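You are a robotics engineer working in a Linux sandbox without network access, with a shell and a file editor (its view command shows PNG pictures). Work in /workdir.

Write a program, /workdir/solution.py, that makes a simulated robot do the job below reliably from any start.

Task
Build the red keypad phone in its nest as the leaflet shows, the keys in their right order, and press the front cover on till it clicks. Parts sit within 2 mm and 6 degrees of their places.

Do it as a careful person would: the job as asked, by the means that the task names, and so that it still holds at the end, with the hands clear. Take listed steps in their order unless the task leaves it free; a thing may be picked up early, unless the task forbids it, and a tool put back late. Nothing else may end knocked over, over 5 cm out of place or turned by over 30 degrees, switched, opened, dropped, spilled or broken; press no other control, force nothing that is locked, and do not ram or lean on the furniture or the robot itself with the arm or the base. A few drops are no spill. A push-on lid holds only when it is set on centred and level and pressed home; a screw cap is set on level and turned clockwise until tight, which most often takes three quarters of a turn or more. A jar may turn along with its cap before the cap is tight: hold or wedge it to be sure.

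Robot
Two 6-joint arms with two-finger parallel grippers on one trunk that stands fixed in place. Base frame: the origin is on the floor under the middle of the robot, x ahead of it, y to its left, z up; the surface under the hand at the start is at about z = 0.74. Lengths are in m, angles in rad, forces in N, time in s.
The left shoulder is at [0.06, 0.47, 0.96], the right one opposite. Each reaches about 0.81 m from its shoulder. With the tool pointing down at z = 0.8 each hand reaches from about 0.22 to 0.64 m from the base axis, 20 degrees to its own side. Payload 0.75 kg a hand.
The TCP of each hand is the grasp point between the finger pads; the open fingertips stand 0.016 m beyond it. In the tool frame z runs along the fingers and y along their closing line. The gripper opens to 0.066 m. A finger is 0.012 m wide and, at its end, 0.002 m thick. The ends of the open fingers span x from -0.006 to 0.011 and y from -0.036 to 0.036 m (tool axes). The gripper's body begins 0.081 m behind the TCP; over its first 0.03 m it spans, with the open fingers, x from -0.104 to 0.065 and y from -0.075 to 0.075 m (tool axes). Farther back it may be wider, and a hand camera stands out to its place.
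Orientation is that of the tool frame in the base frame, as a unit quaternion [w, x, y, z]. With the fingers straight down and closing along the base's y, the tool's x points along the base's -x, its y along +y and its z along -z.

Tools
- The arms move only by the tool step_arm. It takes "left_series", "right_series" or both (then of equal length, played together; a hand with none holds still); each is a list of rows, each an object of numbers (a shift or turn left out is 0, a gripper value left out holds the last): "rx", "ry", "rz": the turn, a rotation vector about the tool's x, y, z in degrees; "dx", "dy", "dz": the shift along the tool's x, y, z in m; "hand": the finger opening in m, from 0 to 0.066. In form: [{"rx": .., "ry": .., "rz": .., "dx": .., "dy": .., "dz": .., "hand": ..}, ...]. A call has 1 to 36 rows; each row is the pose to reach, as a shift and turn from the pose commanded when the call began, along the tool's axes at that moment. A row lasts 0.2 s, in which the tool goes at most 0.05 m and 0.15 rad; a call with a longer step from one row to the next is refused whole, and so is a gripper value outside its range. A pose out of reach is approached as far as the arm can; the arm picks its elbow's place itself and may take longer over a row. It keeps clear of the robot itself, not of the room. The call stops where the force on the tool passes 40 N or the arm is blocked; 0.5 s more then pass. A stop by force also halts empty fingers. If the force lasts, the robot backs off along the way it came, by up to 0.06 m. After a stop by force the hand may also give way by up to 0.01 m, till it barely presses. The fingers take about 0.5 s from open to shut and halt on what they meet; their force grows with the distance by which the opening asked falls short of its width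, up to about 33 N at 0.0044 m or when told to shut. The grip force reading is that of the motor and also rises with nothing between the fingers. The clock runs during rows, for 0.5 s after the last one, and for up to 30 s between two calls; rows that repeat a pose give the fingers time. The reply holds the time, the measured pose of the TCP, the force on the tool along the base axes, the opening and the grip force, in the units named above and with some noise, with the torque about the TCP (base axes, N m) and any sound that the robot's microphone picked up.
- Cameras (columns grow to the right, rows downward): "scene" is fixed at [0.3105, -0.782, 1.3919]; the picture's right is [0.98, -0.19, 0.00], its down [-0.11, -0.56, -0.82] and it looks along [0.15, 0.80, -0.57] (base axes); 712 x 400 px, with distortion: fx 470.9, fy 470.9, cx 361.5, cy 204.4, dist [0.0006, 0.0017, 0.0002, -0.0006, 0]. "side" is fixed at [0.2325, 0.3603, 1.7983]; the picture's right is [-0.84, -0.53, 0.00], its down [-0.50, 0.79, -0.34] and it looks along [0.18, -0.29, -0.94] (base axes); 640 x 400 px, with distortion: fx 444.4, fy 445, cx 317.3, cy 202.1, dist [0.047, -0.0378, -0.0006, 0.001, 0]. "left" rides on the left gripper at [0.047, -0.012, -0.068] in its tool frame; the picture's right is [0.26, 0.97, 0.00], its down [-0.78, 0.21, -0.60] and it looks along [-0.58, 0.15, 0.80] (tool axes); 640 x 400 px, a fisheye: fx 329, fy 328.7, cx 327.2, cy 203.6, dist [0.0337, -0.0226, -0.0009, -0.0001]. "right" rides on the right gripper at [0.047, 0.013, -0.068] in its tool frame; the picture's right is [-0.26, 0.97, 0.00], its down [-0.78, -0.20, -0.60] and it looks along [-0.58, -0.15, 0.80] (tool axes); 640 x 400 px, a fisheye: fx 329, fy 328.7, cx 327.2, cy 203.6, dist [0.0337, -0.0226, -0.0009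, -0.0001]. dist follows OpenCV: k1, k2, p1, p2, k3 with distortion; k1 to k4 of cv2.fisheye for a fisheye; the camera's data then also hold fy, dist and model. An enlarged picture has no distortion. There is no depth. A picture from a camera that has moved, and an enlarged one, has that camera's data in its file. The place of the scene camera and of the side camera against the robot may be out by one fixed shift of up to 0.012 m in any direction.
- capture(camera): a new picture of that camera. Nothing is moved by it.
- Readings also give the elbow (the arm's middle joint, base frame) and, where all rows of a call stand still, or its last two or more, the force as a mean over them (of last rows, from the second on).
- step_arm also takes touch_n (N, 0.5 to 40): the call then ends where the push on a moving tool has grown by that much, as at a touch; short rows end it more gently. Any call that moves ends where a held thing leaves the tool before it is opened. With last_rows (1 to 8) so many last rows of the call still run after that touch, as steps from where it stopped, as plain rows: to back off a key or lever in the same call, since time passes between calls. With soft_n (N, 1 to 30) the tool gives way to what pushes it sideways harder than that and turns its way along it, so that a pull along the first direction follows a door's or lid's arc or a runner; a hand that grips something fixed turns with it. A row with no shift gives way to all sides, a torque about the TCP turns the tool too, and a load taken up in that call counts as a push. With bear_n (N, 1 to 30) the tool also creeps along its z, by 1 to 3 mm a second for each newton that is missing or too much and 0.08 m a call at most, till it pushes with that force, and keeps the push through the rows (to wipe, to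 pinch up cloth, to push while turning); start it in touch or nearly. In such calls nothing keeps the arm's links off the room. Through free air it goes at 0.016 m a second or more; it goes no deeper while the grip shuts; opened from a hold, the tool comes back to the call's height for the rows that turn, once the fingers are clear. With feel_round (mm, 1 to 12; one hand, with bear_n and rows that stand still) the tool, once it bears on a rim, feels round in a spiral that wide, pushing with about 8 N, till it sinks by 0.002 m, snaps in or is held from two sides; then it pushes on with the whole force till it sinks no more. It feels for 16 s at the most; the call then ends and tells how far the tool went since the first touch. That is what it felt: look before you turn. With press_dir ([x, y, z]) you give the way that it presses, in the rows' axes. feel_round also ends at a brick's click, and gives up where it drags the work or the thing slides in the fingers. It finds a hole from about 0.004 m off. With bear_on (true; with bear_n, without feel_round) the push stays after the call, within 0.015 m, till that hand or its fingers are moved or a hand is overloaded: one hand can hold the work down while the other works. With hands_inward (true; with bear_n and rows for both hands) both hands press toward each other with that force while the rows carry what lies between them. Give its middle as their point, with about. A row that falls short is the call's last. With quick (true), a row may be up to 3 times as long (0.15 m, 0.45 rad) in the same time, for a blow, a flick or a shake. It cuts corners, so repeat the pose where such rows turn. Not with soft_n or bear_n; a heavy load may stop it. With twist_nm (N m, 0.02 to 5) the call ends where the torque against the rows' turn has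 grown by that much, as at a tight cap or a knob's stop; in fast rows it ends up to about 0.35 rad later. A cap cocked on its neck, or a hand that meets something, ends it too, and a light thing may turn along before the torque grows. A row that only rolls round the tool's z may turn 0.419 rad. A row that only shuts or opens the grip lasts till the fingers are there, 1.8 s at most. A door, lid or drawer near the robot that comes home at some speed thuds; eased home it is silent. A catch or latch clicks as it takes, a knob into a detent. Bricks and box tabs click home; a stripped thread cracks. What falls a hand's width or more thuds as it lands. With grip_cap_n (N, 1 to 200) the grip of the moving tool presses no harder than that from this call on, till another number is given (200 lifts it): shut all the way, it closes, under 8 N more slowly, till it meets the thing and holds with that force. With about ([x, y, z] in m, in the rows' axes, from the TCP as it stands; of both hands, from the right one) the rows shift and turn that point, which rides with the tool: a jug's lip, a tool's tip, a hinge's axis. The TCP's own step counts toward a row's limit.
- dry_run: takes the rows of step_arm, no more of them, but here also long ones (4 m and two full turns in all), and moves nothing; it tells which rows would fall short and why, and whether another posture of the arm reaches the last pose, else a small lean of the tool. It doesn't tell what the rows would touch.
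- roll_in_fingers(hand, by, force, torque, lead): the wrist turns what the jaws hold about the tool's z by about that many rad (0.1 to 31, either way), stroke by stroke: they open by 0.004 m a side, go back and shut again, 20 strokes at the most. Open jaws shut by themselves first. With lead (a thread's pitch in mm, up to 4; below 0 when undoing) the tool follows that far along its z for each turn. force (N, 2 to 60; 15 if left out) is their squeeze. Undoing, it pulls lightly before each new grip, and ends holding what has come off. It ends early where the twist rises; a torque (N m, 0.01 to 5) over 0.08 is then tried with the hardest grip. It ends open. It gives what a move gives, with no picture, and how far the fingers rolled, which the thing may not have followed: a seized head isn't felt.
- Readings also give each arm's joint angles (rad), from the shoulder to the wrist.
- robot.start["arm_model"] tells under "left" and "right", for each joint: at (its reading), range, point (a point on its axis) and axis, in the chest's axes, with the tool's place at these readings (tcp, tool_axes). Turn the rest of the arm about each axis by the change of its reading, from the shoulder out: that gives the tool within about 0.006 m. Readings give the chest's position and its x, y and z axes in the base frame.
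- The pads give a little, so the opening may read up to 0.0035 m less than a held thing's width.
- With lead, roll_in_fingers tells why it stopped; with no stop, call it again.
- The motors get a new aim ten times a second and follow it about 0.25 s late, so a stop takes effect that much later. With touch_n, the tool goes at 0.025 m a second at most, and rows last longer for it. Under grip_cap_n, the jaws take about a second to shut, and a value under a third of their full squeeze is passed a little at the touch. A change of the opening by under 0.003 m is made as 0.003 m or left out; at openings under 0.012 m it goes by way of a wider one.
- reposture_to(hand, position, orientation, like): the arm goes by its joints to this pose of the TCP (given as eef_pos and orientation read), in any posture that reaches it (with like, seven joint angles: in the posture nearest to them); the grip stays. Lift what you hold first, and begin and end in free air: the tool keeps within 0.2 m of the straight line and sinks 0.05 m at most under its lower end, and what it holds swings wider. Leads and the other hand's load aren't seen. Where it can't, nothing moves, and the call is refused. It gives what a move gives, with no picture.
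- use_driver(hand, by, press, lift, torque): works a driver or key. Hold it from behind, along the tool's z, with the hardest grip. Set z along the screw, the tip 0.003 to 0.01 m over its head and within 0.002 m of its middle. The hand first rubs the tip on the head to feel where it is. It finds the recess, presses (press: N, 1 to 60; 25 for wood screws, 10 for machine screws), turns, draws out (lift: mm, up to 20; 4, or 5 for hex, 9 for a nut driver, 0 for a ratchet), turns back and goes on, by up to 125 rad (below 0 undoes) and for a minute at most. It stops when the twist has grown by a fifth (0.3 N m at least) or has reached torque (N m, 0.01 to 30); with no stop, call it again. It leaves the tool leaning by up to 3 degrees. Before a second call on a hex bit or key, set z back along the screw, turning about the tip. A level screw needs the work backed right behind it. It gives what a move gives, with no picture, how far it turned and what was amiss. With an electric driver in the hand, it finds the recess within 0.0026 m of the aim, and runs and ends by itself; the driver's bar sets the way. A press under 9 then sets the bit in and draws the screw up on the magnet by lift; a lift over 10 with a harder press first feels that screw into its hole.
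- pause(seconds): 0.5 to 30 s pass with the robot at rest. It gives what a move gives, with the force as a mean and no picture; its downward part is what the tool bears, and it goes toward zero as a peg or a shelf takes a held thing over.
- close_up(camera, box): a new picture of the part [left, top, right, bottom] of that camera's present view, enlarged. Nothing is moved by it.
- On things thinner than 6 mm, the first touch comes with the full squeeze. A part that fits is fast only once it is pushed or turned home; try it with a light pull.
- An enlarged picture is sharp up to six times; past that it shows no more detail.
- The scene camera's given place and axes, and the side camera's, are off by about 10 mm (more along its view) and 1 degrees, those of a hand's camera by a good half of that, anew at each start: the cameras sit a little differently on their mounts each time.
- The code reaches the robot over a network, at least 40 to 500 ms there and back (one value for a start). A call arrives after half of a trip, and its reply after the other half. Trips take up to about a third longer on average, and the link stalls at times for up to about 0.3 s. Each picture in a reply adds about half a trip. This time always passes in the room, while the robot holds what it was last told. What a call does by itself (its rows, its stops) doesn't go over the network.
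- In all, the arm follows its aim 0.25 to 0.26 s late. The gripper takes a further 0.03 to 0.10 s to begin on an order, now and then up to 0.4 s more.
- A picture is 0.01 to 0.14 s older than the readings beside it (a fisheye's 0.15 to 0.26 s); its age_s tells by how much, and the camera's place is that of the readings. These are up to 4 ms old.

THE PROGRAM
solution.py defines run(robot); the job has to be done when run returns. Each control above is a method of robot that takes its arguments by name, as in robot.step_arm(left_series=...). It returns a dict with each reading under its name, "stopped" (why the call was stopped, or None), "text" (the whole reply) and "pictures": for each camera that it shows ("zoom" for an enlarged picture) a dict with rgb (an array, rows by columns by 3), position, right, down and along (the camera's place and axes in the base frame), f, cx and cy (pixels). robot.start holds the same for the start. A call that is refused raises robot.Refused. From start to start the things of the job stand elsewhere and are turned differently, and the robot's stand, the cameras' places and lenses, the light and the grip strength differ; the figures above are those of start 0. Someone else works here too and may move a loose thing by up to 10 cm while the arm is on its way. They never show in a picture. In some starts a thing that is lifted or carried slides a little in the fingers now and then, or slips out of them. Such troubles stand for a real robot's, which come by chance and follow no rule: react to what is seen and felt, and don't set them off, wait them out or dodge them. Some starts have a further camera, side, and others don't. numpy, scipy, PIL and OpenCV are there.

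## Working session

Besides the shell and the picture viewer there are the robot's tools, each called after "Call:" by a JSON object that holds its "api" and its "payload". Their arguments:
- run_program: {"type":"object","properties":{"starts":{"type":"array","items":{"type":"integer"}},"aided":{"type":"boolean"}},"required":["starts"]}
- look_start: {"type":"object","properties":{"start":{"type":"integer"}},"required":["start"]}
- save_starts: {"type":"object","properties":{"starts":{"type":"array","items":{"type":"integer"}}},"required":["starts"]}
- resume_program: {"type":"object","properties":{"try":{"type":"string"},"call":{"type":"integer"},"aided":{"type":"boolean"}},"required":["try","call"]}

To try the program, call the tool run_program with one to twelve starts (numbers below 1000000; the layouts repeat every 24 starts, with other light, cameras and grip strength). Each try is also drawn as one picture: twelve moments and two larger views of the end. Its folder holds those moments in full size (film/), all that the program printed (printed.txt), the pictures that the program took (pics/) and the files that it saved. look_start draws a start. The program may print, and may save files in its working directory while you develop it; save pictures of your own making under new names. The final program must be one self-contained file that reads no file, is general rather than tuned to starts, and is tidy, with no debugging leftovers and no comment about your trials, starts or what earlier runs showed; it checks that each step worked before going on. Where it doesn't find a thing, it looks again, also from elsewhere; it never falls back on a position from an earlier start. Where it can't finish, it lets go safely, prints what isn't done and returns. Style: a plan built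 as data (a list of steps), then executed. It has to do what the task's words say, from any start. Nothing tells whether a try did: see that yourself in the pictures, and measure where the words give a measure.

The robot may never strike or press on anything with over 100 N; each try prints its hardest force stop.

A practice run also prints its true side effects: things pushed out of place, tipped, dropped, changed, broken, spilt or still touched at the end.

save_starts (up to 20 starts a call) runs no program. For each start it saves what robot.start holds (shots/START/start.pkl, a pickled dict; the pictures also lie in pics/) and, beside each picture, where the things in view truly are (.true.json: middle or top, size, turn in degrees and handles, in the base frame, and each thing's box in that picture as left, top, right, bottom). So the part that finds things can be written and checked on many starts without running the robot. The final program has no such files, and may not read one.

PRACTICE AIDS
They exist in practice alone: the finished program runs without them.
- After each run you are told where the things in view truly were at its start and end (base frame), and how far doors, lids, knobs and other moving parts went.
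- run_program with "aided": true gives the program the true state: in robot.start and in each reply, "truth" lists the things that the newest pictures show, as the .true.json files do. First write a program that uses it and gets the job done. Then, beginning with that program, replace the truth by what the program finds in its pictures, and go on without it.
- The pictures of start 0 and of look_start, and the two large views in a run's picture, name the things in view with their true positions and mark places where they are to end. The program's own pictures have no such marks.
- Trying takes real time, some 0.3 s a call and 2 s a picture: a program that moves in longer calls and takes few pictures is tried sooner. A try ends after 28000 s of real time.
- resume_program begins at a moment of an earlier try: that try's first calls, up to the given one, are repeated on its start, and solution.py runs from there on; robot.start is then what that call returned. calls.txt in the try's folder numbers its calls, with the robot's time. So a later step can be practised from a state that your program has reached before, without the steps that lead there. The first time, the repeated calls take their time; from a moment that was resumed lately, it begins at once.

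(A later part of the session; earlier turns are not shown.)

```bash
cd /workdir; cat src/6_planner.py src/8_run.py
```

```text
# ---------------------------------------------------------------- planning grasps

WIDEST_GRASP = 0.057
TIP_WIDTH = 0.01
OVERLAP = 1.2 * MM
PICK_MARGINS = ((5 * MM, 0.0), (3.5 * MM, 0.6), (2.2 * MM, 1.8))
LEANS = np.arange(-45, 46, 5) * DEG
RELEASE = 4.5 * MM
HOVER = 0.03
STAGING_NEAR = np.array([0.35, 0.02])
STAGING_COST = 5.0
TURNS_LEFT = {"top": 0, "near side": 1, "far side": 1, "foot": 2}
GAZE = unit(TIP - CAMERA_MOUNT["left"][:3, 3] * (1, 0, 1))

# Bars that can be pinched apart from a part's outline, as (middle, size) in mm.
BARS = {"front cover": (((24.9, -24), (6.2, 44)), ((-24.9, -24), (6.2, 44)), ((0, -57), (34, 9.9)))}
# Low walls by which a thin part can be lifted, as (middle, size, room beside them for a fingertip) in mm.
WALLS = {"board": (((0, 11.85), (45.9, 7.6), 1.4), ((0, 52.4), (17.9, 9.9), 3.5),
                   ((19.15, 27), (7.6, 37.9), 3.5), ((-19.15, 27), (7.6, 37.9), 3.5))}
WALL_HEIGHT = 2 * MM
# Parts whose corners are sharp and near enough to each other to be pinched across a diagonal.
CORNERED = ("display",)


@dataclass
class Grasp:
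    """The tool's pose in a part's frame, the part's width between the fingers, and how poor a grasp that is.

    The fingers reach so deep down the part's sides, which are so thick. A grasp that is askew needs
    more room than its width, and may turn the part till it is held squarely. In a grasp with a ledge,
    the fingertips are set down on the part itself, that far from its walls.
    """
    hold: np.ndarray
    width: float
    cost: float = 0.0
    depth: float = 0.0
    thick: float = 0.0
    room: float = 0.0
    square: np.ndarray = None
    ledge: float = 0.0


@dataclass
class Move:
    """A part is taken by this arm with this grasp, and put down in its seat or, for now, on the table."""
    cost: float
    arm: Arm
    grasp: Grasp
    opening: float
    target: np.ndarray
    to_seat: bool


def shallowness(depth):
    return (4 * MM / np.clip(depth, 0.3 * MM, 5 * MM)) ** 2 + 120 * max(1.6 - depth / MM, 0)


def pinches(length, width, thick, leans):
    """Ways to pinch a block across its width, in a frame on the middle of its top: the grasp and the spot pinched.

    A block of no length stands for two opposite corners, which are met by the deepest points of the fingertips.
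    """
    depths = [thick] + ([thick + 2.2 * MM] if thick < 4 * MM else []) + [
        depth for depth in np.array([2.2, 3, 3.7, 4.5, 6]) * MM if depth < thick - 0.4 * MM and length]
    farthest = length / 2 - 8 * MM
    steps = round(farthest / (7 * MM if width < 0.02 else 12 * MM))
    offsets = np.linspace(-farthest, farthest, 2 * steps + 1) if steps > 0 else [0.0]
    for lean, offset, depth in itertools.product(leans, offsets, depths):
        tool = tool_pose((0, 0, 0), 0, lean)
        downhill = np.array([-np.sign(tool[2, 0] + 1e-9), 0, 0])
        touching = min(TIP_WIDTH, depth / (abs(np.sin(lean)) + 1e-9))
        corner, middle = carry(tool, [TIP + downhill * TIP_WIDTH / 2, TIP + downhill * (TIP_WIDTH - touching) / 2])
        if not length and touching < TIP_WIDTH:
            middle = (2 * corner + middle) / 3
        tool[:3, 3] = offset - middle[0], 0, -depth - corner[2]
        cost = shallowness(min(depth, thick + OVERLAP)) + 1.5 * (1 - touching / TIP_WIDTH)
        cost += 3 * abs(offset) / length if length else 3 if depth > thick else 8
        yield Grasp(tool, width, cost, depth, thick), np.array([offset, 0, -depth / 2])


def blocks_of(name, face, with_bars):
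    """What can be pinched when this face is up: a frame on its top with y across it, length, width and thickness."""
    shape = SHAPES[name]
    to_part = inverse(pose(FACES[face], -FACES[face] @ shape.middle))
    extent = np.abs(FACES[face] @ shape.size)
    blocks = [((0, 0), extent[:2])] + [np.array(bar) * MM for bar in BARS.get(name, ()) if with_bars]
    for (centre, size), yaw in itertools.product(blocks, range(0, 360, 15 if (name, face) == ("motor", "top") else 90)):
        length, width = size[::-1] if yaw % 180 == 90 else size
        if width < WIDEST_GRASP and (size is blocks[0][1] or width < length):
            yield to_part @ pose(about_z(yaw * DEG), [*centre, extent[2] / 2]), length, width, extent[2]
    for x, y in itertools.product((1, -1), repeat=2) if name in CORNERED and extent[2] == shape.size[2] else ():
        frame = pose(about_z(np.arctan2(x * extent[0], y * extent[1])), UP * extent[2] / 2)
        yield to_part @ frame, 0.0, np.hypot(*extent[:2]) - 0.8 * MM, extent[2]


def wall_grasps(name):
    shape = SHAPES[name]
    for (centre, size, ledge), back in itertools.product(WALLS.get(name, ()), (0, np.pi)):
        frame = pose(about_z(back + np.pi / 2 * (size[0] > size[1])), np.array([*centre, 0]) * MM + UP * shape.size[2])
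        lever = abs(frame[:3, 3] @ frame[:3, 0])
        for grasp, _ in pinches(min(size) * MM, max(size) * MM, WALL_HEIGHT, LEANS):
            if grasp.depth == WALL_HEIGHT:
                yield replace(grasp, hold=shifted(frame, UP * WALL_HEIGHT) @ grasp.hold, ledge=ledge * MM,
                              cost=grasp.cost + 30 * lever + 2 / ledge)


@functools.cache
def square_grasps(name, face):
    return [replace(grasp, hold=frame @ grasp.hold) for frame, *block in blocks_of(name, face, False)
            for grasp, _ in pinches(*block, LEANS)] + list(wall_grasps(name))


def askew_grasps(name, face, source):
    """Grasps with the hand rolled and turned against the part: level with the table, or leaning far for reach."""
    for frame, length, width, thick in blocks_of(name, face, True):
        up = (source @ frame)[2, :3]
        pitch, bank = np.arctan2(up[0], up[2]), np.arctan2(-up[1], up[2])
        most = (64 if width < 0.015 else 45) * DEG
        twists = [(roll * DEG, skew * DEG) for roll in range(-24, 25, 8) for skew in (0, 8, 16, 24, 32, 43, 53)
                  for skew in {skew, -skew} if abs(skew * DEG) < most - 10 * DEG]
        for leans, turns in (((-20, 0, 14, 28), [(bank, 0.0)]), ((-50, -42, 25, 34, 41), twists)):
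            pinched = pinches(length, width, thick, np.array(leans) * DEG + pitch)
            for (grasp, spot), (roll, skew) in itertools.product(pinched, turns):
                across, slant = width * np.cos(roll), np.tan(abs(skew))
                room = width / np.cos(skew) - across + 0.018 * slant + thick * np.tan(abs(roll))
                sunk = pose(None, -UP * width / 2 * np.sin(abs(roll)) * (width > 0.012))
                inside = 2 * abs(spot[0]) + width * slant + min(TIP_WIDTH / np.cos(skew), 0.3 * length) <= length
                if inside and across + room < WIDEST_GRASP and abs(roll) + abs(skew) < most:
                    tipping = 800 * width * roll ** 2 if width > 5 * thick else 0.0
                    yield Grasp(frame @ turned_about(spot, about_z(skew) @ about_x(roll)) @ sunk @ grasp.hold, across,
                                grasp.cost + 1 + (5 + 150 * width) * np.hypot(roll, skew) + tipping, grasp.depth,
                                thick, room, frame @ grasp.hold)


def leans_onto(name, face):
    """How a part may lean as it is let go and still come to lie with this face up, as (cost, rotation)."""
    extent, leans = np.abs(FACES[face] @ SHAPES[name].size), [(0.0, np.eye(3))]
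    for (axis, about), sign in itertools.product(((1, about_x), (0, about_y)), (1, -1)):
        slight, tipping = min(15 * DEG, 0.01 / extent[axis]), np.arctan2(extent[axis], extent[2])
        if face == "top" or axis == 1:
            leans.append((2.1, about(sign * slight)))
        if face == "top":
            leans.append((4.2, about(2 * sign * slight)))
        if face == "top" and "foot" in faces_of(name):
            leans += [(cost, about(sign * (tipping - spare * DEG))) for cost, spare in ((9, 22), (12, 12), (16, 6))]
    return leans


class Planner:
    """Chooses how to take one part and where to put it, in the workplace as it is known now."""

    def __init__(self, place, step):
        self.place, self.step, self.name, self.shape = place, step, step.part, SHAPES[step.part]
        self.others = place.loose_things(step.part)
        self.terrains = [place.table.ground(self.others), relief_of(place.phone, place.nest)]
        self.seat = place.seat_of(step.part)
        self.rise = (step.guide + step.gap) * MM + 0.004 * self.shape.radius
        tilts = np.array([-1, -0.55, 0.55, 1]) * 1.1 * MM / self.shape.radius if self.shape.radius < 0.03 else ()
        self.seats = [(0.0, self.seat)] + [
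            (2 * abs(tilt) * self.shape.radius / MM,
             resting(self.shape, self.seat[:3, :3] @ about(tilt), self.seat[:3, 3]))
            for about in (about_x, about_y) for tilt in tilts]

    def gaps(self, points):
        return np.minimum(*(terrain.gaps(points) for terrain in self.terrains))

    def posture_cost(self, arm, tool):
        joints = arm.solve(tool, 0.02)
        if joints is None or arm.solve(shifted(tool, UP * HOVER)) is None:
            return np.inf
        room = self.gaps(carry(tool, PALM)).min()
        if room < 0.003:
            return np.inf
        return (20 * max(joints[1] - 1.14, 0) + 25 * max(1.1 - joints[2], 0) ** 2 + 3 * max(0.55 - joints[4], 0)
                + 0.3 * abs(joints[3]) + 3 * max(abs(joints[5]) - 2.7, 0) + 120 * max(0.018 - room, 0)
                + 3 * (1 + tool[2, 2]) + 5 * (1 + tool[2, :3] @ GAZE) ** 2)

    def pick_cost(self, arm, grasp, source):
        """What speaks against taking the part so, and how far to open the fingers for it."""
        tool, table = source @ grasp.hold, self.place.table.height
        cost = self.posture_cost(arm, tool) if abs(tool[2, 1]) < 0.6 else np.inf
        if cost == np.inf:
            return np.inf, WIDE_OPEN
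        tips, foot = carry(tool, finger_points(grasp.width))[:, 2].min(), carry(source, self.shape.corners)[:, 2].min()
        if tips < table - 1.5 * MM:
            return np.inf, WIDE_OPEN
        edges = carry(grasp.hold, TIP + np.outer((-0.5, 0.5), (0, grasp.width, 0))) * (1, 1, 0)
        ground = np.clip(carry(source, edges)[:, 2].min(), table, table + 1.5 * MM)
        depth = min(grasp.depth, grasp.thick + OVERLAP)
        cost += shallowness(min(depth, grasp.depth - max(ground - tips, 0))) - shallowness(depth)
        if foot > table + 2.5 * MM and self.shape.radius < 0.02:
            cost += 5 * max(foot + 0.5 * MM - tips, 0) / MM
        cost += 8 * np.clip(-self.terrains[1].gaps(carry(tool, finger_points(grasp.width))).min() / MM - 0.2, 0, 1)
        choices = []
        for margin, extra in [(grasp.ledge, 0.0)] if grasp.ledge else PICK_MARGINS:
            opening = min(round(grasp.width + grasp.room + 2 * margin, 4), WIDE_OPEN)
            points = carry(grasp.hold, finger_points(opening))
            hits = np.clip(-(self.gaps(carry(source, points)) + 0.8 * MM) / (2.5 * MM), 0, 1)
            if grasp.ledge:
                hits *= (np.abs(points[:, :2]) > self.shape.size[:2] / 2 + 2 * MM).any(axis=1)
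            choices.append((cost + extra + 6 * hits.max() + 40 * hits.mean(), opening))
        return min(choices)

    def finger_room(self, grasp, target):
        """The least gap under the fingers as they let the part go in this pose."""
        points = np.vstack([finger_points(grasp.width + extra, margin=0.6) for extra in (0.0, RELEASE)])
        return self.gaps(carry(target @ grasp.hold, points)).min()

    def put_cost(self, arm, grasp, target, good_room, least_room):
        cost = self.posture_cost(arm, target @ grasp.hold)
        room = self.finger_room(grasp, target) if cost < np.inf else 0.0
        return cost + 1.3 * max(good_room - room, 0) / MM if room >= least_room else np.inf

    def seating(self, arm, grasp, slack=0.0):
        """The cost of seating the part with this grasp, and its pose then: level, or a little tilted for reach."""
        best = np.inf, self.seat
        for extra, target in self.seats:
            if extra < best[0] - 2:
                hidden = 8 * (1 + (target @ grasp.hold)[2, :3] @ GAZE) ** 2 + 3 * (grasp.width < 8 * MM)
                cost = self.put_cost(arm, grasp, shifted(target, UP * self.rise), 2 * MM, -1 * MM - slack)
                best = min(best, (extra + hidden + cost, target), key=lambda way: way[0])
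        return best

    def release_over(self, grasp, target):
        """Where the part is let go: clear of its guides, and with the fingers clear of the phone."""
        above = shifted(target, UP * self.rise)
        return shifted(above, UP * max(0.5 * MM - self.finger_room(grasp, above), 0))

    def seatings(self):
        """The moves that seat the part, without the cost of picking it up, the cheapest first."""
        moves = []
        for arm, grasp in itertools.product(self.place.arms.values(), square_grasps(self.name, "top")):
            cost, target = self.seating(arm, grasp)
            if cost < np.inf:
                moves.append(Move(grasp.cost + cost, arm, grasp, WIDE_OPEN, target, True))
        if not moves:
            raise Trouble("no arm reaches the seat of the %s" % self.name)
        return sorted(moves, key=lambda move: move.cost)

    def stagings(self):
        """Poses on the table from which the part can go on, as (cost of the rest, pose), the cheapest first."""
        spots = self.place.table.open_spots(self.shape.radius + 0.025, STAGING_NEAR, self.others)
        options, flush = [], [move for move in self.seatings if move.grasp.depth <= move.grasp.thick]
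        onward = [move for arm in self.place.arms.values() for move in [each for each in flush if each.arm is arm][:12]]
        faces = FACES if self.shape.radius < SMALL else ["top"]
        for spot, yaw, face in itertools.product(spots, np.arange(0, 360, 30) * DEG, faces):
            if face == "top":
                target = resting(self.shape, about_z(yaw), spot)
                rest = min((move.cost + self.pick_cost(move.arm, move.grasp, target)[0] for move in onward),
                           default=np.inf)
            else:
                rest = self.seatings[0].cost + 25 * TURNS_LEFT[face]
            rest += STAGING_COST + 40 * max(STAGING_NEAR[0] - spot[0], 0)
            options += [(rest + extra, resting(self.shape, about_z(yaw) @ lean @ FACES[face], spot))
                        for extra, lean in leans_onto(self.name, face)]
        return sorted(options, key=lambda option: option[0])

    def via_table(self, picks, best):
        """The best of a given move and those that follow one of these picks by putting the part on the table."""
        picks = sorted(picks, key=lambda pick: pick.cost)[:400]
        for rest, target in self.stagings:
            for pick in picks:
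                if pick.cost + rest >= best.cost:
                    break
                if target[2, :3] @ pick.grasp.hold[:3, 2] < -0.35:
                    cost = pick.cost + rest + self.put_cost(pick.arm, pick.grasp, target, 0.0, -6 * MM)
                    if cost < best.cost:
                        best = Move(cost, pick.arm, pick.grasp, pick.opening, target, False)
        return best

    def best_move(self, source, failed):
        """The best move from where the part lies. Grasps like the (hold, blame) pairs that failed count as worse."""
        source = shifted(source, UP * (self.place.table.height - self.place.table.height_under(self.shape, source)))

        def picked(arm, grasp):
            cost, opening = self.pick_cost(arm, grasp, source)
            for other, blame in failed if cost < np.inf else ():
                unlike = difference(grasp.hold, other) / np.repeat([0.012, 0.4], 3)
                cost += blame * np.exp(-unlike @ unlike)
            return Move(grasp.cost + cost, arm, grasp, opening, None, False)

        best = Move(np.inf, None, None, WIDE_OPEN, None, False)
        for move in self.seatings:
            if move.cost < best.cost:
                pick = picked(move.arm, move.grasp)
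                cost = move.cost + pick.cost - move.grasp.cost
                if cost < best.cost:
                    best = Move(cost, move.arm, move.grasp, pick.opening, move.target, True)
        faces = [face for face in faces_of(self.name) if source[2, :3] @ FACES[face][2] > 0.4]
        arms = [arm for side, arm in self.place.arms.items() if np.hypot(*(source[:3, 3] - SHOULDER[side])[:2]) < 0.82]
        for grasps_of, extra in ((square_grasps, 3), (functools.partial(askew_grasps, source=source), 9)):
            if best.cost > self.seatings[0].cost + STAGING_COST + extra:
                picks = (picked(arm, grasp) for face in faces for grasp in grasps_of(self.name, face) for arm in arms)
                best = self.via_table([pick for pick in picks if pick.cost < np.inf], best)
        return best

    def pressing(self, spot):
        """How to set the shut fingertips' lower edge on a spot, with reach to spare below it: arm, tool pose, edge."""
        ways = []
        for arm, yaw, lean in itertools.product(self.place.arms.values(), range(0, 360, 15), range(15, 41, 5)):
            tool = tool_pose((0, 0, 0), yaw * DEG, lean * DEG)
            edge = TIP - (np.sign(tool[2, 0]) * TIP_WIDTH / 2, 0, 0)
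            tool[:3, 3] = spot - carry(tool, edge)
            cost = self.posture_cost(arm, tool) + self.posture_cost(arm, shifted(tool, -UP * 0.05))
            ways.append((cost, arm, tool, edge))
        cost, *way = min(ways, key=lambda way: way[0])
        if cost == np.inf:
            raise Trouble("no hand reaches the %s" % self.name)
        return way

    def anywhere(self, arm, grasp):
        """A pose on the table for the part as it hangs in the fingers now."""
        rotation = (arm.tool @ inverse(grasp.hold))[:3, :3]
        spots = self.place.table.open_spots(self.shape.radius + 0.025, STAGING_NEAR, self.others)
        targets = [resting(self.shape, about_z(yaw * DEG) @ rotation, spot)
                   for spot in spots for yaw in range(0, 360, 15)]
        return min(targets, key=lambda target: self.posture_cost(arm, target @ grasp.hold))

    def move_as_held(self, arm, grasp, to_seat):
        """Where to put the part, given how it has come to sit in the fingers."""
        cost, target = self.seating(arm, grasp, 0.8 * MM)
        best = Move(cost if to_seat else np.inf, arm, grasp, WIDE_OPEN, target, True)
        if best.cost == np.inf:
            best = self.via_table([Move(0.0, arm, grasp, WIDE_OPEN, None, False)], best)
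        if best.cost == np.inf:
            raise Trouble("the %s cannot be put down as it is held" % self.name)
        return best


# ---------------------------------------------------------------- pressing

PRESS_FORCES = range(8, 49, 4)


def press_at(place, step, point):
    """Press one point of a seated part harder and harder till it clicks."""
    shape, seat = SHAPES[step.part], place.seat_of(step.part)
    spot = carry(seat, np.append(np.array(point) * MM, shape.size[2]))
    arm, tool, edge = Planner(place, SEATS[step.part]).pressing(spot)
    place.use(arm.side).go(arm.solve(shifted(tool, UP * HOVER)), WIDE_OPEN)
    picture = arm.photo(spot, shape.radius)
    seen = fit(picture, shape, Estimate(seat, PHONE_DOUBT), [(place.phone, place.nest)])
    if conviction(picture, step.part, seen) <= 0:
        return
    arm.grip(0.0)
    clicks = arm.clicks
    arm.land(seen.pose @ inverse(seat) @ tool, edge[None], 0.8 * MM)
    touching = arm.joints
    with contextlib.suppress(Stopped):
        for force in PRESS_FORCES:
            arm.push(touching, edge, force)
            if arm.clicks > clicks:
                break
    arm.push(touching, edge, 0.0)
    arm.swing(edge, 8 * MM)
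    arm.slide(shifted(arm.tool, UP * HOVER))


def press_home(place, step):
    """Press at one point after another till the part has clicked; if it will not, set it on anew."""
    for point in step.points:
        press_at(place, step, point)
        if any(arm.clicks for arm in place.arms.values()):
            place.pressed.append(step.part)
            return
    place.unseat(step.part)
    Handling(place, SEATS[step.part]).move(place.locate(step.part))


# ---------------------------------------------------------------- the job

MOST_TROUBLES = 8


def is_done(place, step):
    return step.part in (place.seated if isinstance(step, Seat) else place.pressed)


def carry_out(place, step):
    if isinstance(step, Seat):
        Handling(place, step).advance()
    else:
        press_home(place, step)


def work(place):
    """Always go on with the first step that is not done: a part that has left its seat comes up again."""
    troubles = 0
    while step := next((step for step in PLAN if not is_done(place, step)), None):
        try:
            carry_out(place, step)
        except Trouble:
            troubles += 1
            if troubles > MOST_TROUBLES:
                raise


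def run(robot):
    place = Workplace(robot)
    try:
        for side in place.arms:
            place.calibrate(side)
        place.survey()
        work(place)
    except Exception as trouble:
        undone = ["%s the %s" % (type(step).__name__.lower(), step.part) for step in PLAN if not is_done(place, step)]
        print("Stopped: %s. Not done: %s." % (trouble, ", ".join(undone)))
    for arm in place.arms.values():
        with contextlib.suppress(Trouble):
            arm.park()
```

```bash
cd /workdir; cat src/7_job.py
```

```text
# ---------------------------------------------------------------- the plan

@dataclass
class Seat:
    """Put a part on its support, at this place in the support's frame, between guides this tall.

    It is let go with this gap over them, and only when it is this near along its own x and y. All in mm.
    """
    part: str
    support: str
    at: tuple
    guide: float
    near: tuple = (0.5, 0.5)
    gap: float = 1.0


@dataclass
class Press:
    """Press a seated part home at these points (mm, in its frame)."""
    part: str
    points: tuple


KEY_ROW = {"guide": 2.4, "near": (0.55, 0.3), "gap": 1.6}
PLAN = [
    Seat("back shell", "nest", (0, 0, NEST_TOP + 1.45), 3.0, (1.1, 1.0)),
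    Seat("motor", "back shell", (14.5, 34, SHELL_FLOOR), 2.7),
    Seat("speaker", "back shell", (-10.5, 34, SHELL_FLOOR), 2.7),
    Seat("battery", "back shell", (0, -18, SHELL_FLOOR), 2.7, (0.6, 0.6)),
    Seat("board", "back shell", (0, 0, BOARD_SEAT), 4.9, (0.7, 0.6)),
    Seat("earpiece", "board", (0, 52.4, BOARD_TOP), 2.0, (0.45, 0.45)),
    Seat("display", "board", (0, 27, BOARD_TOP), 2.0),
    Seat("key frame", "board", (0, -27, BOARD_TOP), 3.7, (0.6, 0.6)),
    Seat("call row", "key frame", (0, 25, 0), **KEY_ROW),
    Seat("row 123", "key frame", (0, 14, 0), **KEY_ROW),
    Seat("row 456", "key frame", (0, 3, 0), **KEY_ROW),
    Seat("row 789", "key frame", (0, -8, 0), **KEY_ROW),
    Seat("row *0#", "key frame", (0, -19, 0), **KEY_ROW),
    Seat("front cover", "back shell", (0, 0, SHELL_RIM + 0.9), 1.7, (0.7, 0.6)),
    Press("front cover", ((0, 9.5), (0, 49), (0, -57)))]
SEATS = {step.part: step for step in PLAN if isinstance(step, Seat)}


def place_in_nest(name):
    return np.zeros(3) if name == "nest" else place_in_nest(SEATS[name].support) + SEATS[name].at


@functools.cache
def phone_of(*names):
    """The nest with these parts in their seats, as one shape."""
    return assembled([(NEST, np.zeros(3))] + [(SHAPES[name], place_in_nest(name)) for name in names])


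# ---------------------------------------------------------------- the workplace

TABLE_HEIGHT = 0.74
OVERVIEWS = ((0.45, 0.1, 25), (0.45, 0.1, 55), (0.48, 0.22, 25), (0.42, 0.02, 35))
NEST_VIEWS = (((0, 0, 1), 2.2), ((-0.7, 0, 1), -0.8), ((0, 0.7, 1), 0.7), ((-0.5, 0.5, 1), -2.4),
              ((-0.6, -0.3, 1), 0.8), ((0.3, 0.5, 1), 2.4), ((-0.9, 0.2, 1), 2.6))
WORK_AREA = (np.array([0.24, -0.44]), np.array([0.76, 0.55]))
SURVEY_SLANTS = ((0, 0, 1), (-0.4, 0.3, 1), (-0.3, -0.4, 1))
PHONE_DOUBT = spread(1.5 * MM, 0.5 * DEG)
SEATED_DOUBT = spread(0.7 * MM, 2 * DEG)
SUPPORT_DOUBT = spread(np.array([0.7, 0.7, 0.3]) * MM, np.array([0.3, 0.3, 0.8]) * DEG)


def side_for(point):
    return "left" if point[1] > -0.02 else "right"


def corner_gap(shape, first, second):
    """How far the corners of a shape in one pose are from those in another, sideways and upward."""
    gaps = carry(second, shape.corners) - carry(first, shape.corners)
    return np.array([np.linalg.norm(gaps[:, :2], axis=1).max(), np.abs(gaps[:, 2]).max()])


def overlapping(first, second):
    """Whether of two (shape, pose) pairs one has its middle within the other's outline."""
    return any((np.abs((inverse(place) @ other)[:2, 3]) < shape.size[:2] / 2).all()
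               for (shape, place), (_, other) in ((first, second), (second, first)))


class Workplace:
    """The arms, the table, the nest and the parts, as far as they have been measured."""

    def __init__(self, robot):
        self.table = Table(TABLE_HEIGHT)
        self.arms = {side: Arm(robot, side, self.table) for side in ("right", "left")}
        self.calibration = Calibration(list(self.arms.values()))
        self.nest = self.active = None
        self.seated, self.pressed, self.loose, self.overviews = [], [], {}, []
        self.blamed = {name: [] for name in SEATS}
        self.unseen = {}
        self.surveys = self.misses = 0

    def use(self, side):
        """The arm on this side, with the other one out of its way."""
        if self.active != side:
            self.arms["left" if side == "right" else "right"].park()
            self.active = side
        return self.arms[side]

    @property
    def phone(self):
        return phone_of(*self.seated)

    def seat_of(self, name):
        return self.nest @ pose(None, place_in_nest(name) * MM)

    def is_in_seat(self, name, seen, lenience=1.0):
        shape = SHAPES[name]
        tolerance = np.array([2 * MM, np.clip(0.62 * SEATS[name].guide, 1.25, 2) * MM + 0.008 * shape.radius])
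        seat = self.seat_of(name)
        return (corner_gap(shape, seat, squared_up(name, seen, seat).pose) < lenience * tolerance).all()

    def note_seated(self, name):
        self.seated.append(name)
        self.remember(name, [])

    def unseat(self, name):
        self.seated.remove(name)
        self.remember(name, [Estimate(self.seat_of(name), SEATED_DOUBT)])

    def shift_in(self, picture, name, place):
        """The frame that moves the known phone, and above all a part's support, onto that in a picture.

        The part itself is at this place, where it hides some of the phone.
        """
        view, support = copy.copy(picture), SEATS[name].support
        view.hiding = [(SHAPES[name], place), *picture.hiding]
        seen = fit(view, self.phone, Estimate(self.nest, PHONE_DOUBT), camera_doubt=NO_DOUBT)
        shift = seen.pose @ inverse(self.nest) if seen.score > 0.4 else np.eye(4)
        if support not in self.seated:
            return shift
        number = self.seated.index(support)
        view.hiding += [(SHAPES[later], shift @ self.seat_of(later)) for later in self.seated[number + 1:]]
        seen = fit(view, SHAPES[support], Estimate(shift @ self.seat_of(support), SUPPORT_DOUBT),
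                   [(phone_of(*self.seated[:number]), shift @ self.nest)], NO_DOUBT)
        return seen.pose @ inverse(self.seat_of(support)) if seen.score > 0.45 else shift

    def review(self, pictures, newest):
        """Take back the uncovered parts that two pictures no longer show in their seats."""
        things = [(SHAPES[name], self.seat_of(name)) for name in self.seated] + [newest]
        for number, name in enumerate(list(self.seated)):
            if not any(overlapping(things[number], later) for later in things[number + 1:]):
                guess = Estimate(self.seat_of(name), SEATED_DOUBT)
                behind = [(phone_of(*(other for other in self.seated if other != name)), self.nest), newest]
                sightings = [fit(picture, SHAPES[name], guess, behind) for picture in pictures]
                sure = max(conviction(picture, name, seen) for picture, seen in zip(pictures, sightings))
                if sure <= 0 or not self.is_in_seat(name, fused(*sightings), 1.25):
                    self.unseat(name)

    def loose_things(self, but=None):
        return [(SHAPES[name], places[0].pose) for name, places in self.loose.items() if places and name != but]

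    def remember(self, name, places):
        self.loose[name] = places
        self.table.furnish(self.loose_things())

    def sight_nest(self, arm, picture, known):
        guesses = [Estimate(self.calibration.nest, spread(0.004, 2 * DEG))] if known else []
        for _ in range(2):
            seen = max((recognise(picture, {"nest": NEST}, guess)[1] for guess in guesses),
                       key=lambda estimate: estimate.score, default=None)
            if seen and seen.score > 0.5 and (seen.pose[:3, 1] @ self.calibration.nest[:3, 1] > 0.9
                                              or not self.calibration.has_nest):
                if not self.calibration.has_nest:
                    self.calibration.guess_nest(seen.pose, TABLE_HEIGHT)
                self.calibration.add(arm, picture, seen, of_nest=True)
                return True
            guesses = search(picture, NEST, "top", TABLE_HEIGHT)
        return False

    def calibrate(self, side):
        arm, sign = self.use(side), 1 if side == "left" else -1
        fingers_seen = nest_seen = False
        for number, (x, y, lean) in enumerate(OVERVIEWS):
            if number >= 2 and fingers_seen and nest_seen:
                break
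            arm.go(joints_at(side, tool_pose([x, y * sign, TABLE_HEIGHT + 0.24], np.pi, lean * DEG)), WIDE_OPEN)
            fingers_seen = fingers_seen or self.calibration.add_fingers(arm)
            picture = arm.photo()
            nest_seen |= self.sight_nest(arm, picture, nest_seen)
            self.overviews.append(picture)
        if not (fingers_seen and nest_seen):
            raise Trouble("the %s camera does not find the nest and its own fingers" % side)
        self.table.redraw(self.overviews)
        self.table.find_leaflet(self.calibration.nest)
        sights = 0
        for (x, y, z), spin in NEST_VIEWS:
            picture = arm.look(self.calibration.nest[:3, 3], 0.19, 0.1, (x, y * sign, z), spin * sign)
            sights += self.sight_nest(arm, picture, True)
        if sights < 4:
            raise Trouble("the %s arm could not be calibrated" % side)
        self.nest = self.calibration.nest
        self.table.height = self.nest[2, 3]

    def survey(self):
        """Picture all of the work area that is not known to be bare, and find the loose parts in it."""
        table, pictures = self.table, []
        slant = SURVEY_SLANTS[self.surveys % len(SURVEY_SLANTS)]
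        spots = np.mgrid[tuple(slice(low, high, 0.008) for low, high in zip(*WORK_AREA))].reshape(2, -1).T
        spots = np.column_stack([spots, np.full(len(spots), table.height)])
        spots = spots[table.terrain(~widened(table.nest | (table.leaflet > 0), 0.012)).at(spots)]
        if self.surveys:
            table.bare[:] = False
        while len(spots := spots[~table.terrain(table.bare).at(spots)]):
            first = spots[np.argmax(spots[:, 1] * (1 if self.active == "left" or not pictures else -1))]
            near = np.linalg.norm(spots - first, axis=1) < 0.11
            aim = spots[near].mean(axis=0)
            pictures.append(self.use(side_for(aim)).look(aim, 0.22, 0.125, slant))
            shown = table.terrain(~widened(~table.note(pictures[-1]), 0.02)).at(spots)
            spots = spots[~shown & (np.linalg.norm(spots - first, axis=1) > 0.03)]
        if not self.surveys:
            table.redraw(self.overviews + pictures)
            table.find_leaflet(self.nest)
        self.surveys += 1
        self.loose = self.find(pictures, [name for name in SEATS if name not in self.seated], {})
        table.furnish(self.loose_things())

    def find(self, pictures, names, known, phone=()):
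        return {name: [squared_up(name, seen, self.seat_of(name)) for seen in places if not self.is_rack(name, seen)]
                for name, places in find_parts(pictures, names, known, self.table, phone).items()}

    def is_rack(self, name, seen):
        """Whether the blank side of a part that has been handled seems to show where something has always stood."""
        shape = SHAPES[name]
        return (bool(self.blamed[name]) and shape.radius > TINY and face_up(seen.pose) != "top"
                and self.table.fixed[self.table.footprint(shape, seen.pose)].mean() > 0.75)

    def inspect(self, name, guess):
        """Whether the part lies near a guess, by a close look from two sides, which change after each miss."""
        centre, radius = middle_of(name, guess), SHAPES[name].radius
        if on_nest := self.table.terrain(self.table.nest).at(centre):
            centre, radius = (centre + carry(self.nest, UP * 0.02)) / 2, max(radius, 0.05)
        arm = self.use(side_for(centre))
        inward = unit((SHOULDER[arm.side] - centre) * (1, 1, 0))
        across = about_z(self.misses * 65 * DEG) @ np.cross(UP, inward)
        pictures = [arm.look(centre, 0.135 + 0.5 * radius, radius + 0.025, UP + 0.15 * inward + aside * across)
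                    for aside in (-0.45, 0.45)]
        for picture in pictures:
            if on_nest:
                picture.move(inverse(self.shift_in(picture, name, guess.pose)))
            self.table.note(picture)
        sure, member, seen = study(pictures, name, guess.loosened(1.5 * MM, 3 * DEG), self.table.height,
                                   [(self.phone, self.nest)])
        if sure <= 0 or not rests_near(member, seen, self.table.height) or self.is_rack(name, seen):
            self.misses += 1
            return False
        self.misses = 0
        self.table.fixed &= ~widened(self.table.footprint(SHAPES[name], seen.pose), 5 * MM)
        if face_up(seen.pose) != "top":
            member = name
        if member not in self.seated:
            self.remember(member, [squared_up(member, seen, guess.pose)])
            if on_nest:
                self.review(pictures, (SHAPES[member], seen.pose))
        return member == name

    def look_round(self, name, centre):
        """Where a part may be that has gone from a place."""
        arm = self.use(side_for(centre))
        pictures = [arm.look(centre + (x, y, 0), 0.22, 0.125) for x, y in ((-0.05, -0.05), (-0.05, 0.05), (0.04, 0))]
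        for picture in pictures:
            self.table.note(picture)
        known = {other: places[0] for other, places in self.loose.items() if places and other != name}
        return self.find(pictures, [name], known, [(self.phone, self.nest)]).get(name, [])

    def locate(self, name):
        """A part's estimate, from a close look; it is searched for, farther and farther afield, if need be."""
        last = self.loose.get(name, [])[:1]

        def guesses():
            yield from self.loose.get(name, [])[:3]
            for seen in last:
                yield from self.look_round(name, middle_of(name, seen))[:3] + last
            for _ in SURVEY_SLANTS:
                self.survey()
                yield from self.loose.get(name, [])[:3] + self.look_round(name, self.nest[:3, 3])[:3]

        if not any(self.inspect(name, guess) for guess in guesses()):
            self.remember(name, last)
            raise Trouble("the %s is not to be found" % name)
        return self.loose[name][0]


# ---------------------------------------------------------------- handling the parts

GRIP_FORCE = 14
HOLD_DOUBT = (1.0 * MM, 3 * DEG)
MOVES_PER_PART = 10
LOOKS = 4

# How far a part may have slid and turned in the fingers, and how much better that has to fit a picture.
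SLIPS = ((0.01 * MM, 0.01 * DEG, 0.0), (0.5 * MM, 0.8 * DEG, 0.12), (1.5 * MM, 3 * DEG, 0.2), (4 * MM, 12 * DEG, 0.3))
SWINGS, SWUNG = np.array([-50, -25, 25, 50]) * DEG, (4 * MM, 12 * DEG, 0.42)
SURE_HOLD, FAIR_HOLD, UNKNOWN_HOLD = 0.5, 0.35, 0.15


class Handling:
    """Brings one part from wherever it lies into its seat."""

    def __init__(self, place, step):
        self.place, self.step, self.name, self.shape = place, step, step.part, SHAPES[step.part]
        self.arm = self.held = self.width = None
        self.lifted = False

    def photo(self, guess, least_radius=0.0):
        return self.arm.photo(middle_of(self.name, guess), max(self.shape.radius + 0.01, least_radius))

    def sight(self, guess):
        """The part near a guess, in a new picture. Missed twice in one place, it is taken to show too poorly."""
        picture, behind = self.photo(guess), [(self.place.phone, self.place.nest)]

        def sureness(seen):
            return max(conviction(picture, self.name, seen), (seen.score - 0.55) / 2)

        seen = fit(picture, self.shape, guess, behind, start=guess.loosened(1 * MM, 0))
        if sureness(seen) < 0.35:
            wider = guess.loosened(4 * MM, 12 * DEG)
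            other = fit(picture, self.shape, wider, behind)
            seen = other if sureness(other) > max(1.3 * sureness(seen), 0) else seen
        if sureness(seen) > 0:
            return squared_up(self.name, seen, guess.pose)
        before, self.place.unseen[self.name] = self.place.unseen.get(self.name), guess
        if before is None or np.linalg.norm(middle_of(self.name, guess) - middle_of(self.name, before)) > 2.5 * MM:
            raise Lost("the %s is not where it was" % self.name)
        return guess

    def is_holding(self):
        return self.arm.opening > max(self.width - 3 * MM, 0.5 * self.width)

    def note_hold(self, held):
        self.held, self.arm.load = held, carry(held.pose, self.shape.corners)

    def measure_hold(self, picture, holds, slips, shift=np.eye(4)):
        """Find which of these poses the part has in the tool's frame, or how it has slipped from one."""
        if not self.is_holding():
            raise Lost("the %s is not in the fingers" % self.name)
        tool, behind = self.arm.tool, [(self.place.phone, shift @ self.place.nest)]

        def account(hold, slide, roll, handicap):
            guess = Estimate(tool @ hold, spread(slide, roll))
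            start = guess.loosened(min(3 * slide, 1.5 * MM), min(3 * roll, 2 * DEG))
            seen = squared_up(self.name, fit(picture, self.shape, guess, behind, NO_DOUBT, start=start), guess.pose)
            risen = (middle_of(self.name, seen) - middle_of(self.name, guess))[2]
            turned = np.linalg.norm(difference(guess.pose, seen.pose)[3:])
            return seen.score - handicap - 0.12 * max(risen / MM - 0.5, 0) - 0.01 * turned / DEG, seen

        accounts = [account(hold, *slip) for hold in holds for slip in slips]
        if max(seen.score for _, seen in accounts) < SURE_HOLD:
            accounts += [account(turned_about(TIP, about_y(angle)) @ holds[-1], *SWUNG) for angle in SWINGS]
        self.note_hold(max(accounts, key=lambda pair: pair[0])[1].moved(inverse(tool)))

    def sight_phone(self):
        """Check the hold in a new picture, and return how far the phone seems shifted there."""
        held = self.held.moved(self.arm.tool)
        picture = self.photo(held, 0.05)
        shift = self.place.shift_in(picture, self.name, held.pose)
        self.measure_hold(picture, [self.held.pose], SLIPS, shift)
        if self.held.score < UNKNOWN_HOLD:
            raise Trouble("the %s cannot be made out in the fingers" % self.name)
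        return shift

    def reach_for(self, move, seen):
        """Bring the open fingers down beside the part; return its estimate and the tool pose aimed at."""
        arm, grasp = self.place.use(move.arm.side), move.grasp
        tool = seen.pose @ grasp.hold
        away = unit(UP - tool[:3, 1] * tool[2, 1])
        hover = arm.solve(shifted(tool, away * HOVER))
        arm.go(arm.solve(shifted(tool, UP * HOVER)) if hover is None else hover, WIDE_OPEN)
        seen = self.sight(seen.loosened(0.6 * MM, 0.4 * DEG))
        self.place.loose[self.name] = [seen]
        if corner_gap(self.shape, tool @ inverse(grasp.hold), seen.pose).max() > 5 * MM:
            raise Lost("the %s has moved" % self.name)
        tool, table = seen.pose @ grasp.hold, self.place.table.height_under(self.shape, seen.pose)
        arm.slide(shifted(tool, away * 0.01), move.opening)
        tips = finger_points(move.opening, (0,))
        lowest = 0.0 if grasp.ledge else carry(tool, tips)[:, 2].min() - table
        if lowest < 0.9 * MM:
            short = arm.land(shifted(tool, -UP * lowest), tips, min(1.0 * MM, (move.opening - grasp.width) / 4))
        else:
            arm.settle(shifted(tool, away * 0.008), tips, np.array([1.3, 1.3, 2.8]) * MM)
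            arm.slide(shifted(tool, away * 0.5 * MM))
            short = -arm.settle(tool, tips, np.array([1.0, 1.0, 0.65]) * MM)[2]
        if short > 2.8 * MM:
            raise Trouble("the fingers do not get down beside the %s" % self.name)
        return seen, tool

    def pick(self, move, seen):
        arm, grasp = self.arm, move.grasp
        seen, aimed = self.reach_for(move, seen)
        self.width = grasp.width
        arm.grip(0.0, grip_cap_n=GRIP_FORCE)
        self.width, centred = arm.opening + 0.8 * MM, carry(inverse(aimed) @ arm.tool, TIP) * (0, 1, 0)
        self.note_hold(seen.moved(shifted(inverse(arm.tool), centred)))
        if not -3.5 * MM - 0.2 * grasp.room < self.width - grasp.width < 3 * MM + grasp.room:
            raise Trouble("the fingers have missed the %s" % self.name)
        self.lifted = True
        arm.slide(shifted(arm.tool, UP * HOVER))
        holds = [self.held.pose] + ([] if grasp.square is None else [inverse(grasp.square)])
        self.measure_hold(self.photo(self.held.moved(arm.tool)), holds, SLIPS[1:])
        self.place.table.vacate(self.shape, seen.pose)

    def let_go(self):
        """Open the fingers a little and draw them away upward."""
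        arm = self.arm
        if self.held is not None:
            self.place.loose[self.name] = [self.held.moved(arm.tool).loosened(*HOLD_DOUBT)]
        self.held, self.lifted, arm.load = None, False, np.zeros((0, 3))
        if self.width is not None:
            arm.grip(max(arm.opening, self.width) + RELEASE)
        arm.swing(TIP, 8 * MM)
        arm.slide(shifted(arm.tool, UP * HOVER))

    def grasp(self):
        return Grasp(inverse(self.held.pose), self.width)

    def carry_over(self, target):
        """Bring the held part to hover over a target."""
        joints = self.arm.solve(shifted(target @ inverse(self.held.pose), UP * HOVER))
        if joints is None:
            raise Trouble("the %s cannot be put down as it is held" % self.name)
        self.arm.go(joints)

    def put_on_table(self, planner, target):
        self.carry_over(target)
        goal = shifted(target @ inverse(self.held.pose), UP * max(-planner.finger_room(self.grasp(), target), 0))
        self.arm.land(goal, self.arm.load, 4 * MM)
        self.arm.relax()
        self.let_go()

    def put_in_seat(self, planner, target):
        """Hold the part just over its guides, and let it slip in once pictures and readings agree that it is true."""
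        arm, goal = self.arm, None
        tolerance = np.append(np.array(self.step.near) * MM, 0.9 * MM + 0.004 * self.shape.radius)
        self.carry_over(target)
        arm.slide(shifted(planner.release_over(self.grasp(), target) @ inverse(self.held.pose), UP * 6 * MM))
        for look in range(LOOKS):
            before, shift = goal, self.sight_phone()
            goal = shift @ planner.release_over(self.grasp(), target) @ inverse(self.held.pose)
            if not look:
                arm.slide(shifted(goal, UP * 1.5 * MM))
                arm.settle(goal, arm.load, 1.6 * tolerance, yaw_of(target))
                continue
            arm.settle(goal, arm.load, tolerance, yaw_of(target), steady=True)
            if (np.abs((carry(goal, arm.load) - carry(before, arm.load)) @ target[:3, :3]) < 1.2 * tolerance).all():
                break
        if (np.abs((carry(goal, arm.load) - carry(arm.tool, arm.load)) @ target[:3, :3]) > 4 * tolerance).any():
            arm.slide(shifted(arm.tool, UP * HOVER))
            raise Trouble("the %s cannot be brought over its seat" % self.name)
        self.let_go()

    def recover(self, planner):
        """Free the hand after a trouble; what it has lifted is set down on the table."""
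        arm = self.arm
        for _ in range(3 * self.lifted):
            with contextlib.suppress(Trouble):
                arm.grip(0.0)
                if self.is_holding():
                    return self.put_on_table(planner, planner.anywhere(arm, self.grasp()))
                fall = np.median(planner.gaps(carry(arm.tool, arm.load))) - self.shape.size[2] / 2
                self.held.pose = inverse(arm.tool) @ shifted(arm.tool @ self.held.pose, -UP * fall)
            if not (self.lifted and self.is_holding()):
                break
        return self.let_go()

    def move(self, seen):
        """Make one move with the part from where it was seen: into its seat, or to a better place on the table."""
        blamed = self.place.blamed[self.name]
        if len(blamed) >= MOVES_PER_PART:
            raise Trouble("the %s could not be seated" % self.name)
        planner = Planner(self.place, self.step)
        move = planner.best_move(seen.pose, blamed)
        if move.cost == np.inf:
            self.place.survey()
            raise Trouble("no hand can take the %s and put it down" % self.name)
        self.arm = move.arm
        try:
            self.pick(move, seen)
            put = planner.move_as_held(self.arm, self.grasp(), move.to_seat and self.held.score > FAIR_HOLD)
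            (self.put_in_seat if put.to_seat else self.put_on_table)(planner, put.target)
            blamed.append((move.grasp.hold, 0.7))
        except Trouble as trouble:
            blamed.append((move.grasp.hold, 0.0 if isinstance(trouble, Lost) and not self.lifted else 4.0))
            self.recover(planner)

    def advance(self):
        """Look where the part is, and unless that is its seat or another has left its own, move it."""
        place = self.place
        seated, seen = len(place.seated), place.locate(self.name)
        if place.is_in_seat(self.name, seen):
            place.note_seated(self.name)
        elif len(place.seated) == seated:
            self.move(seen)
```

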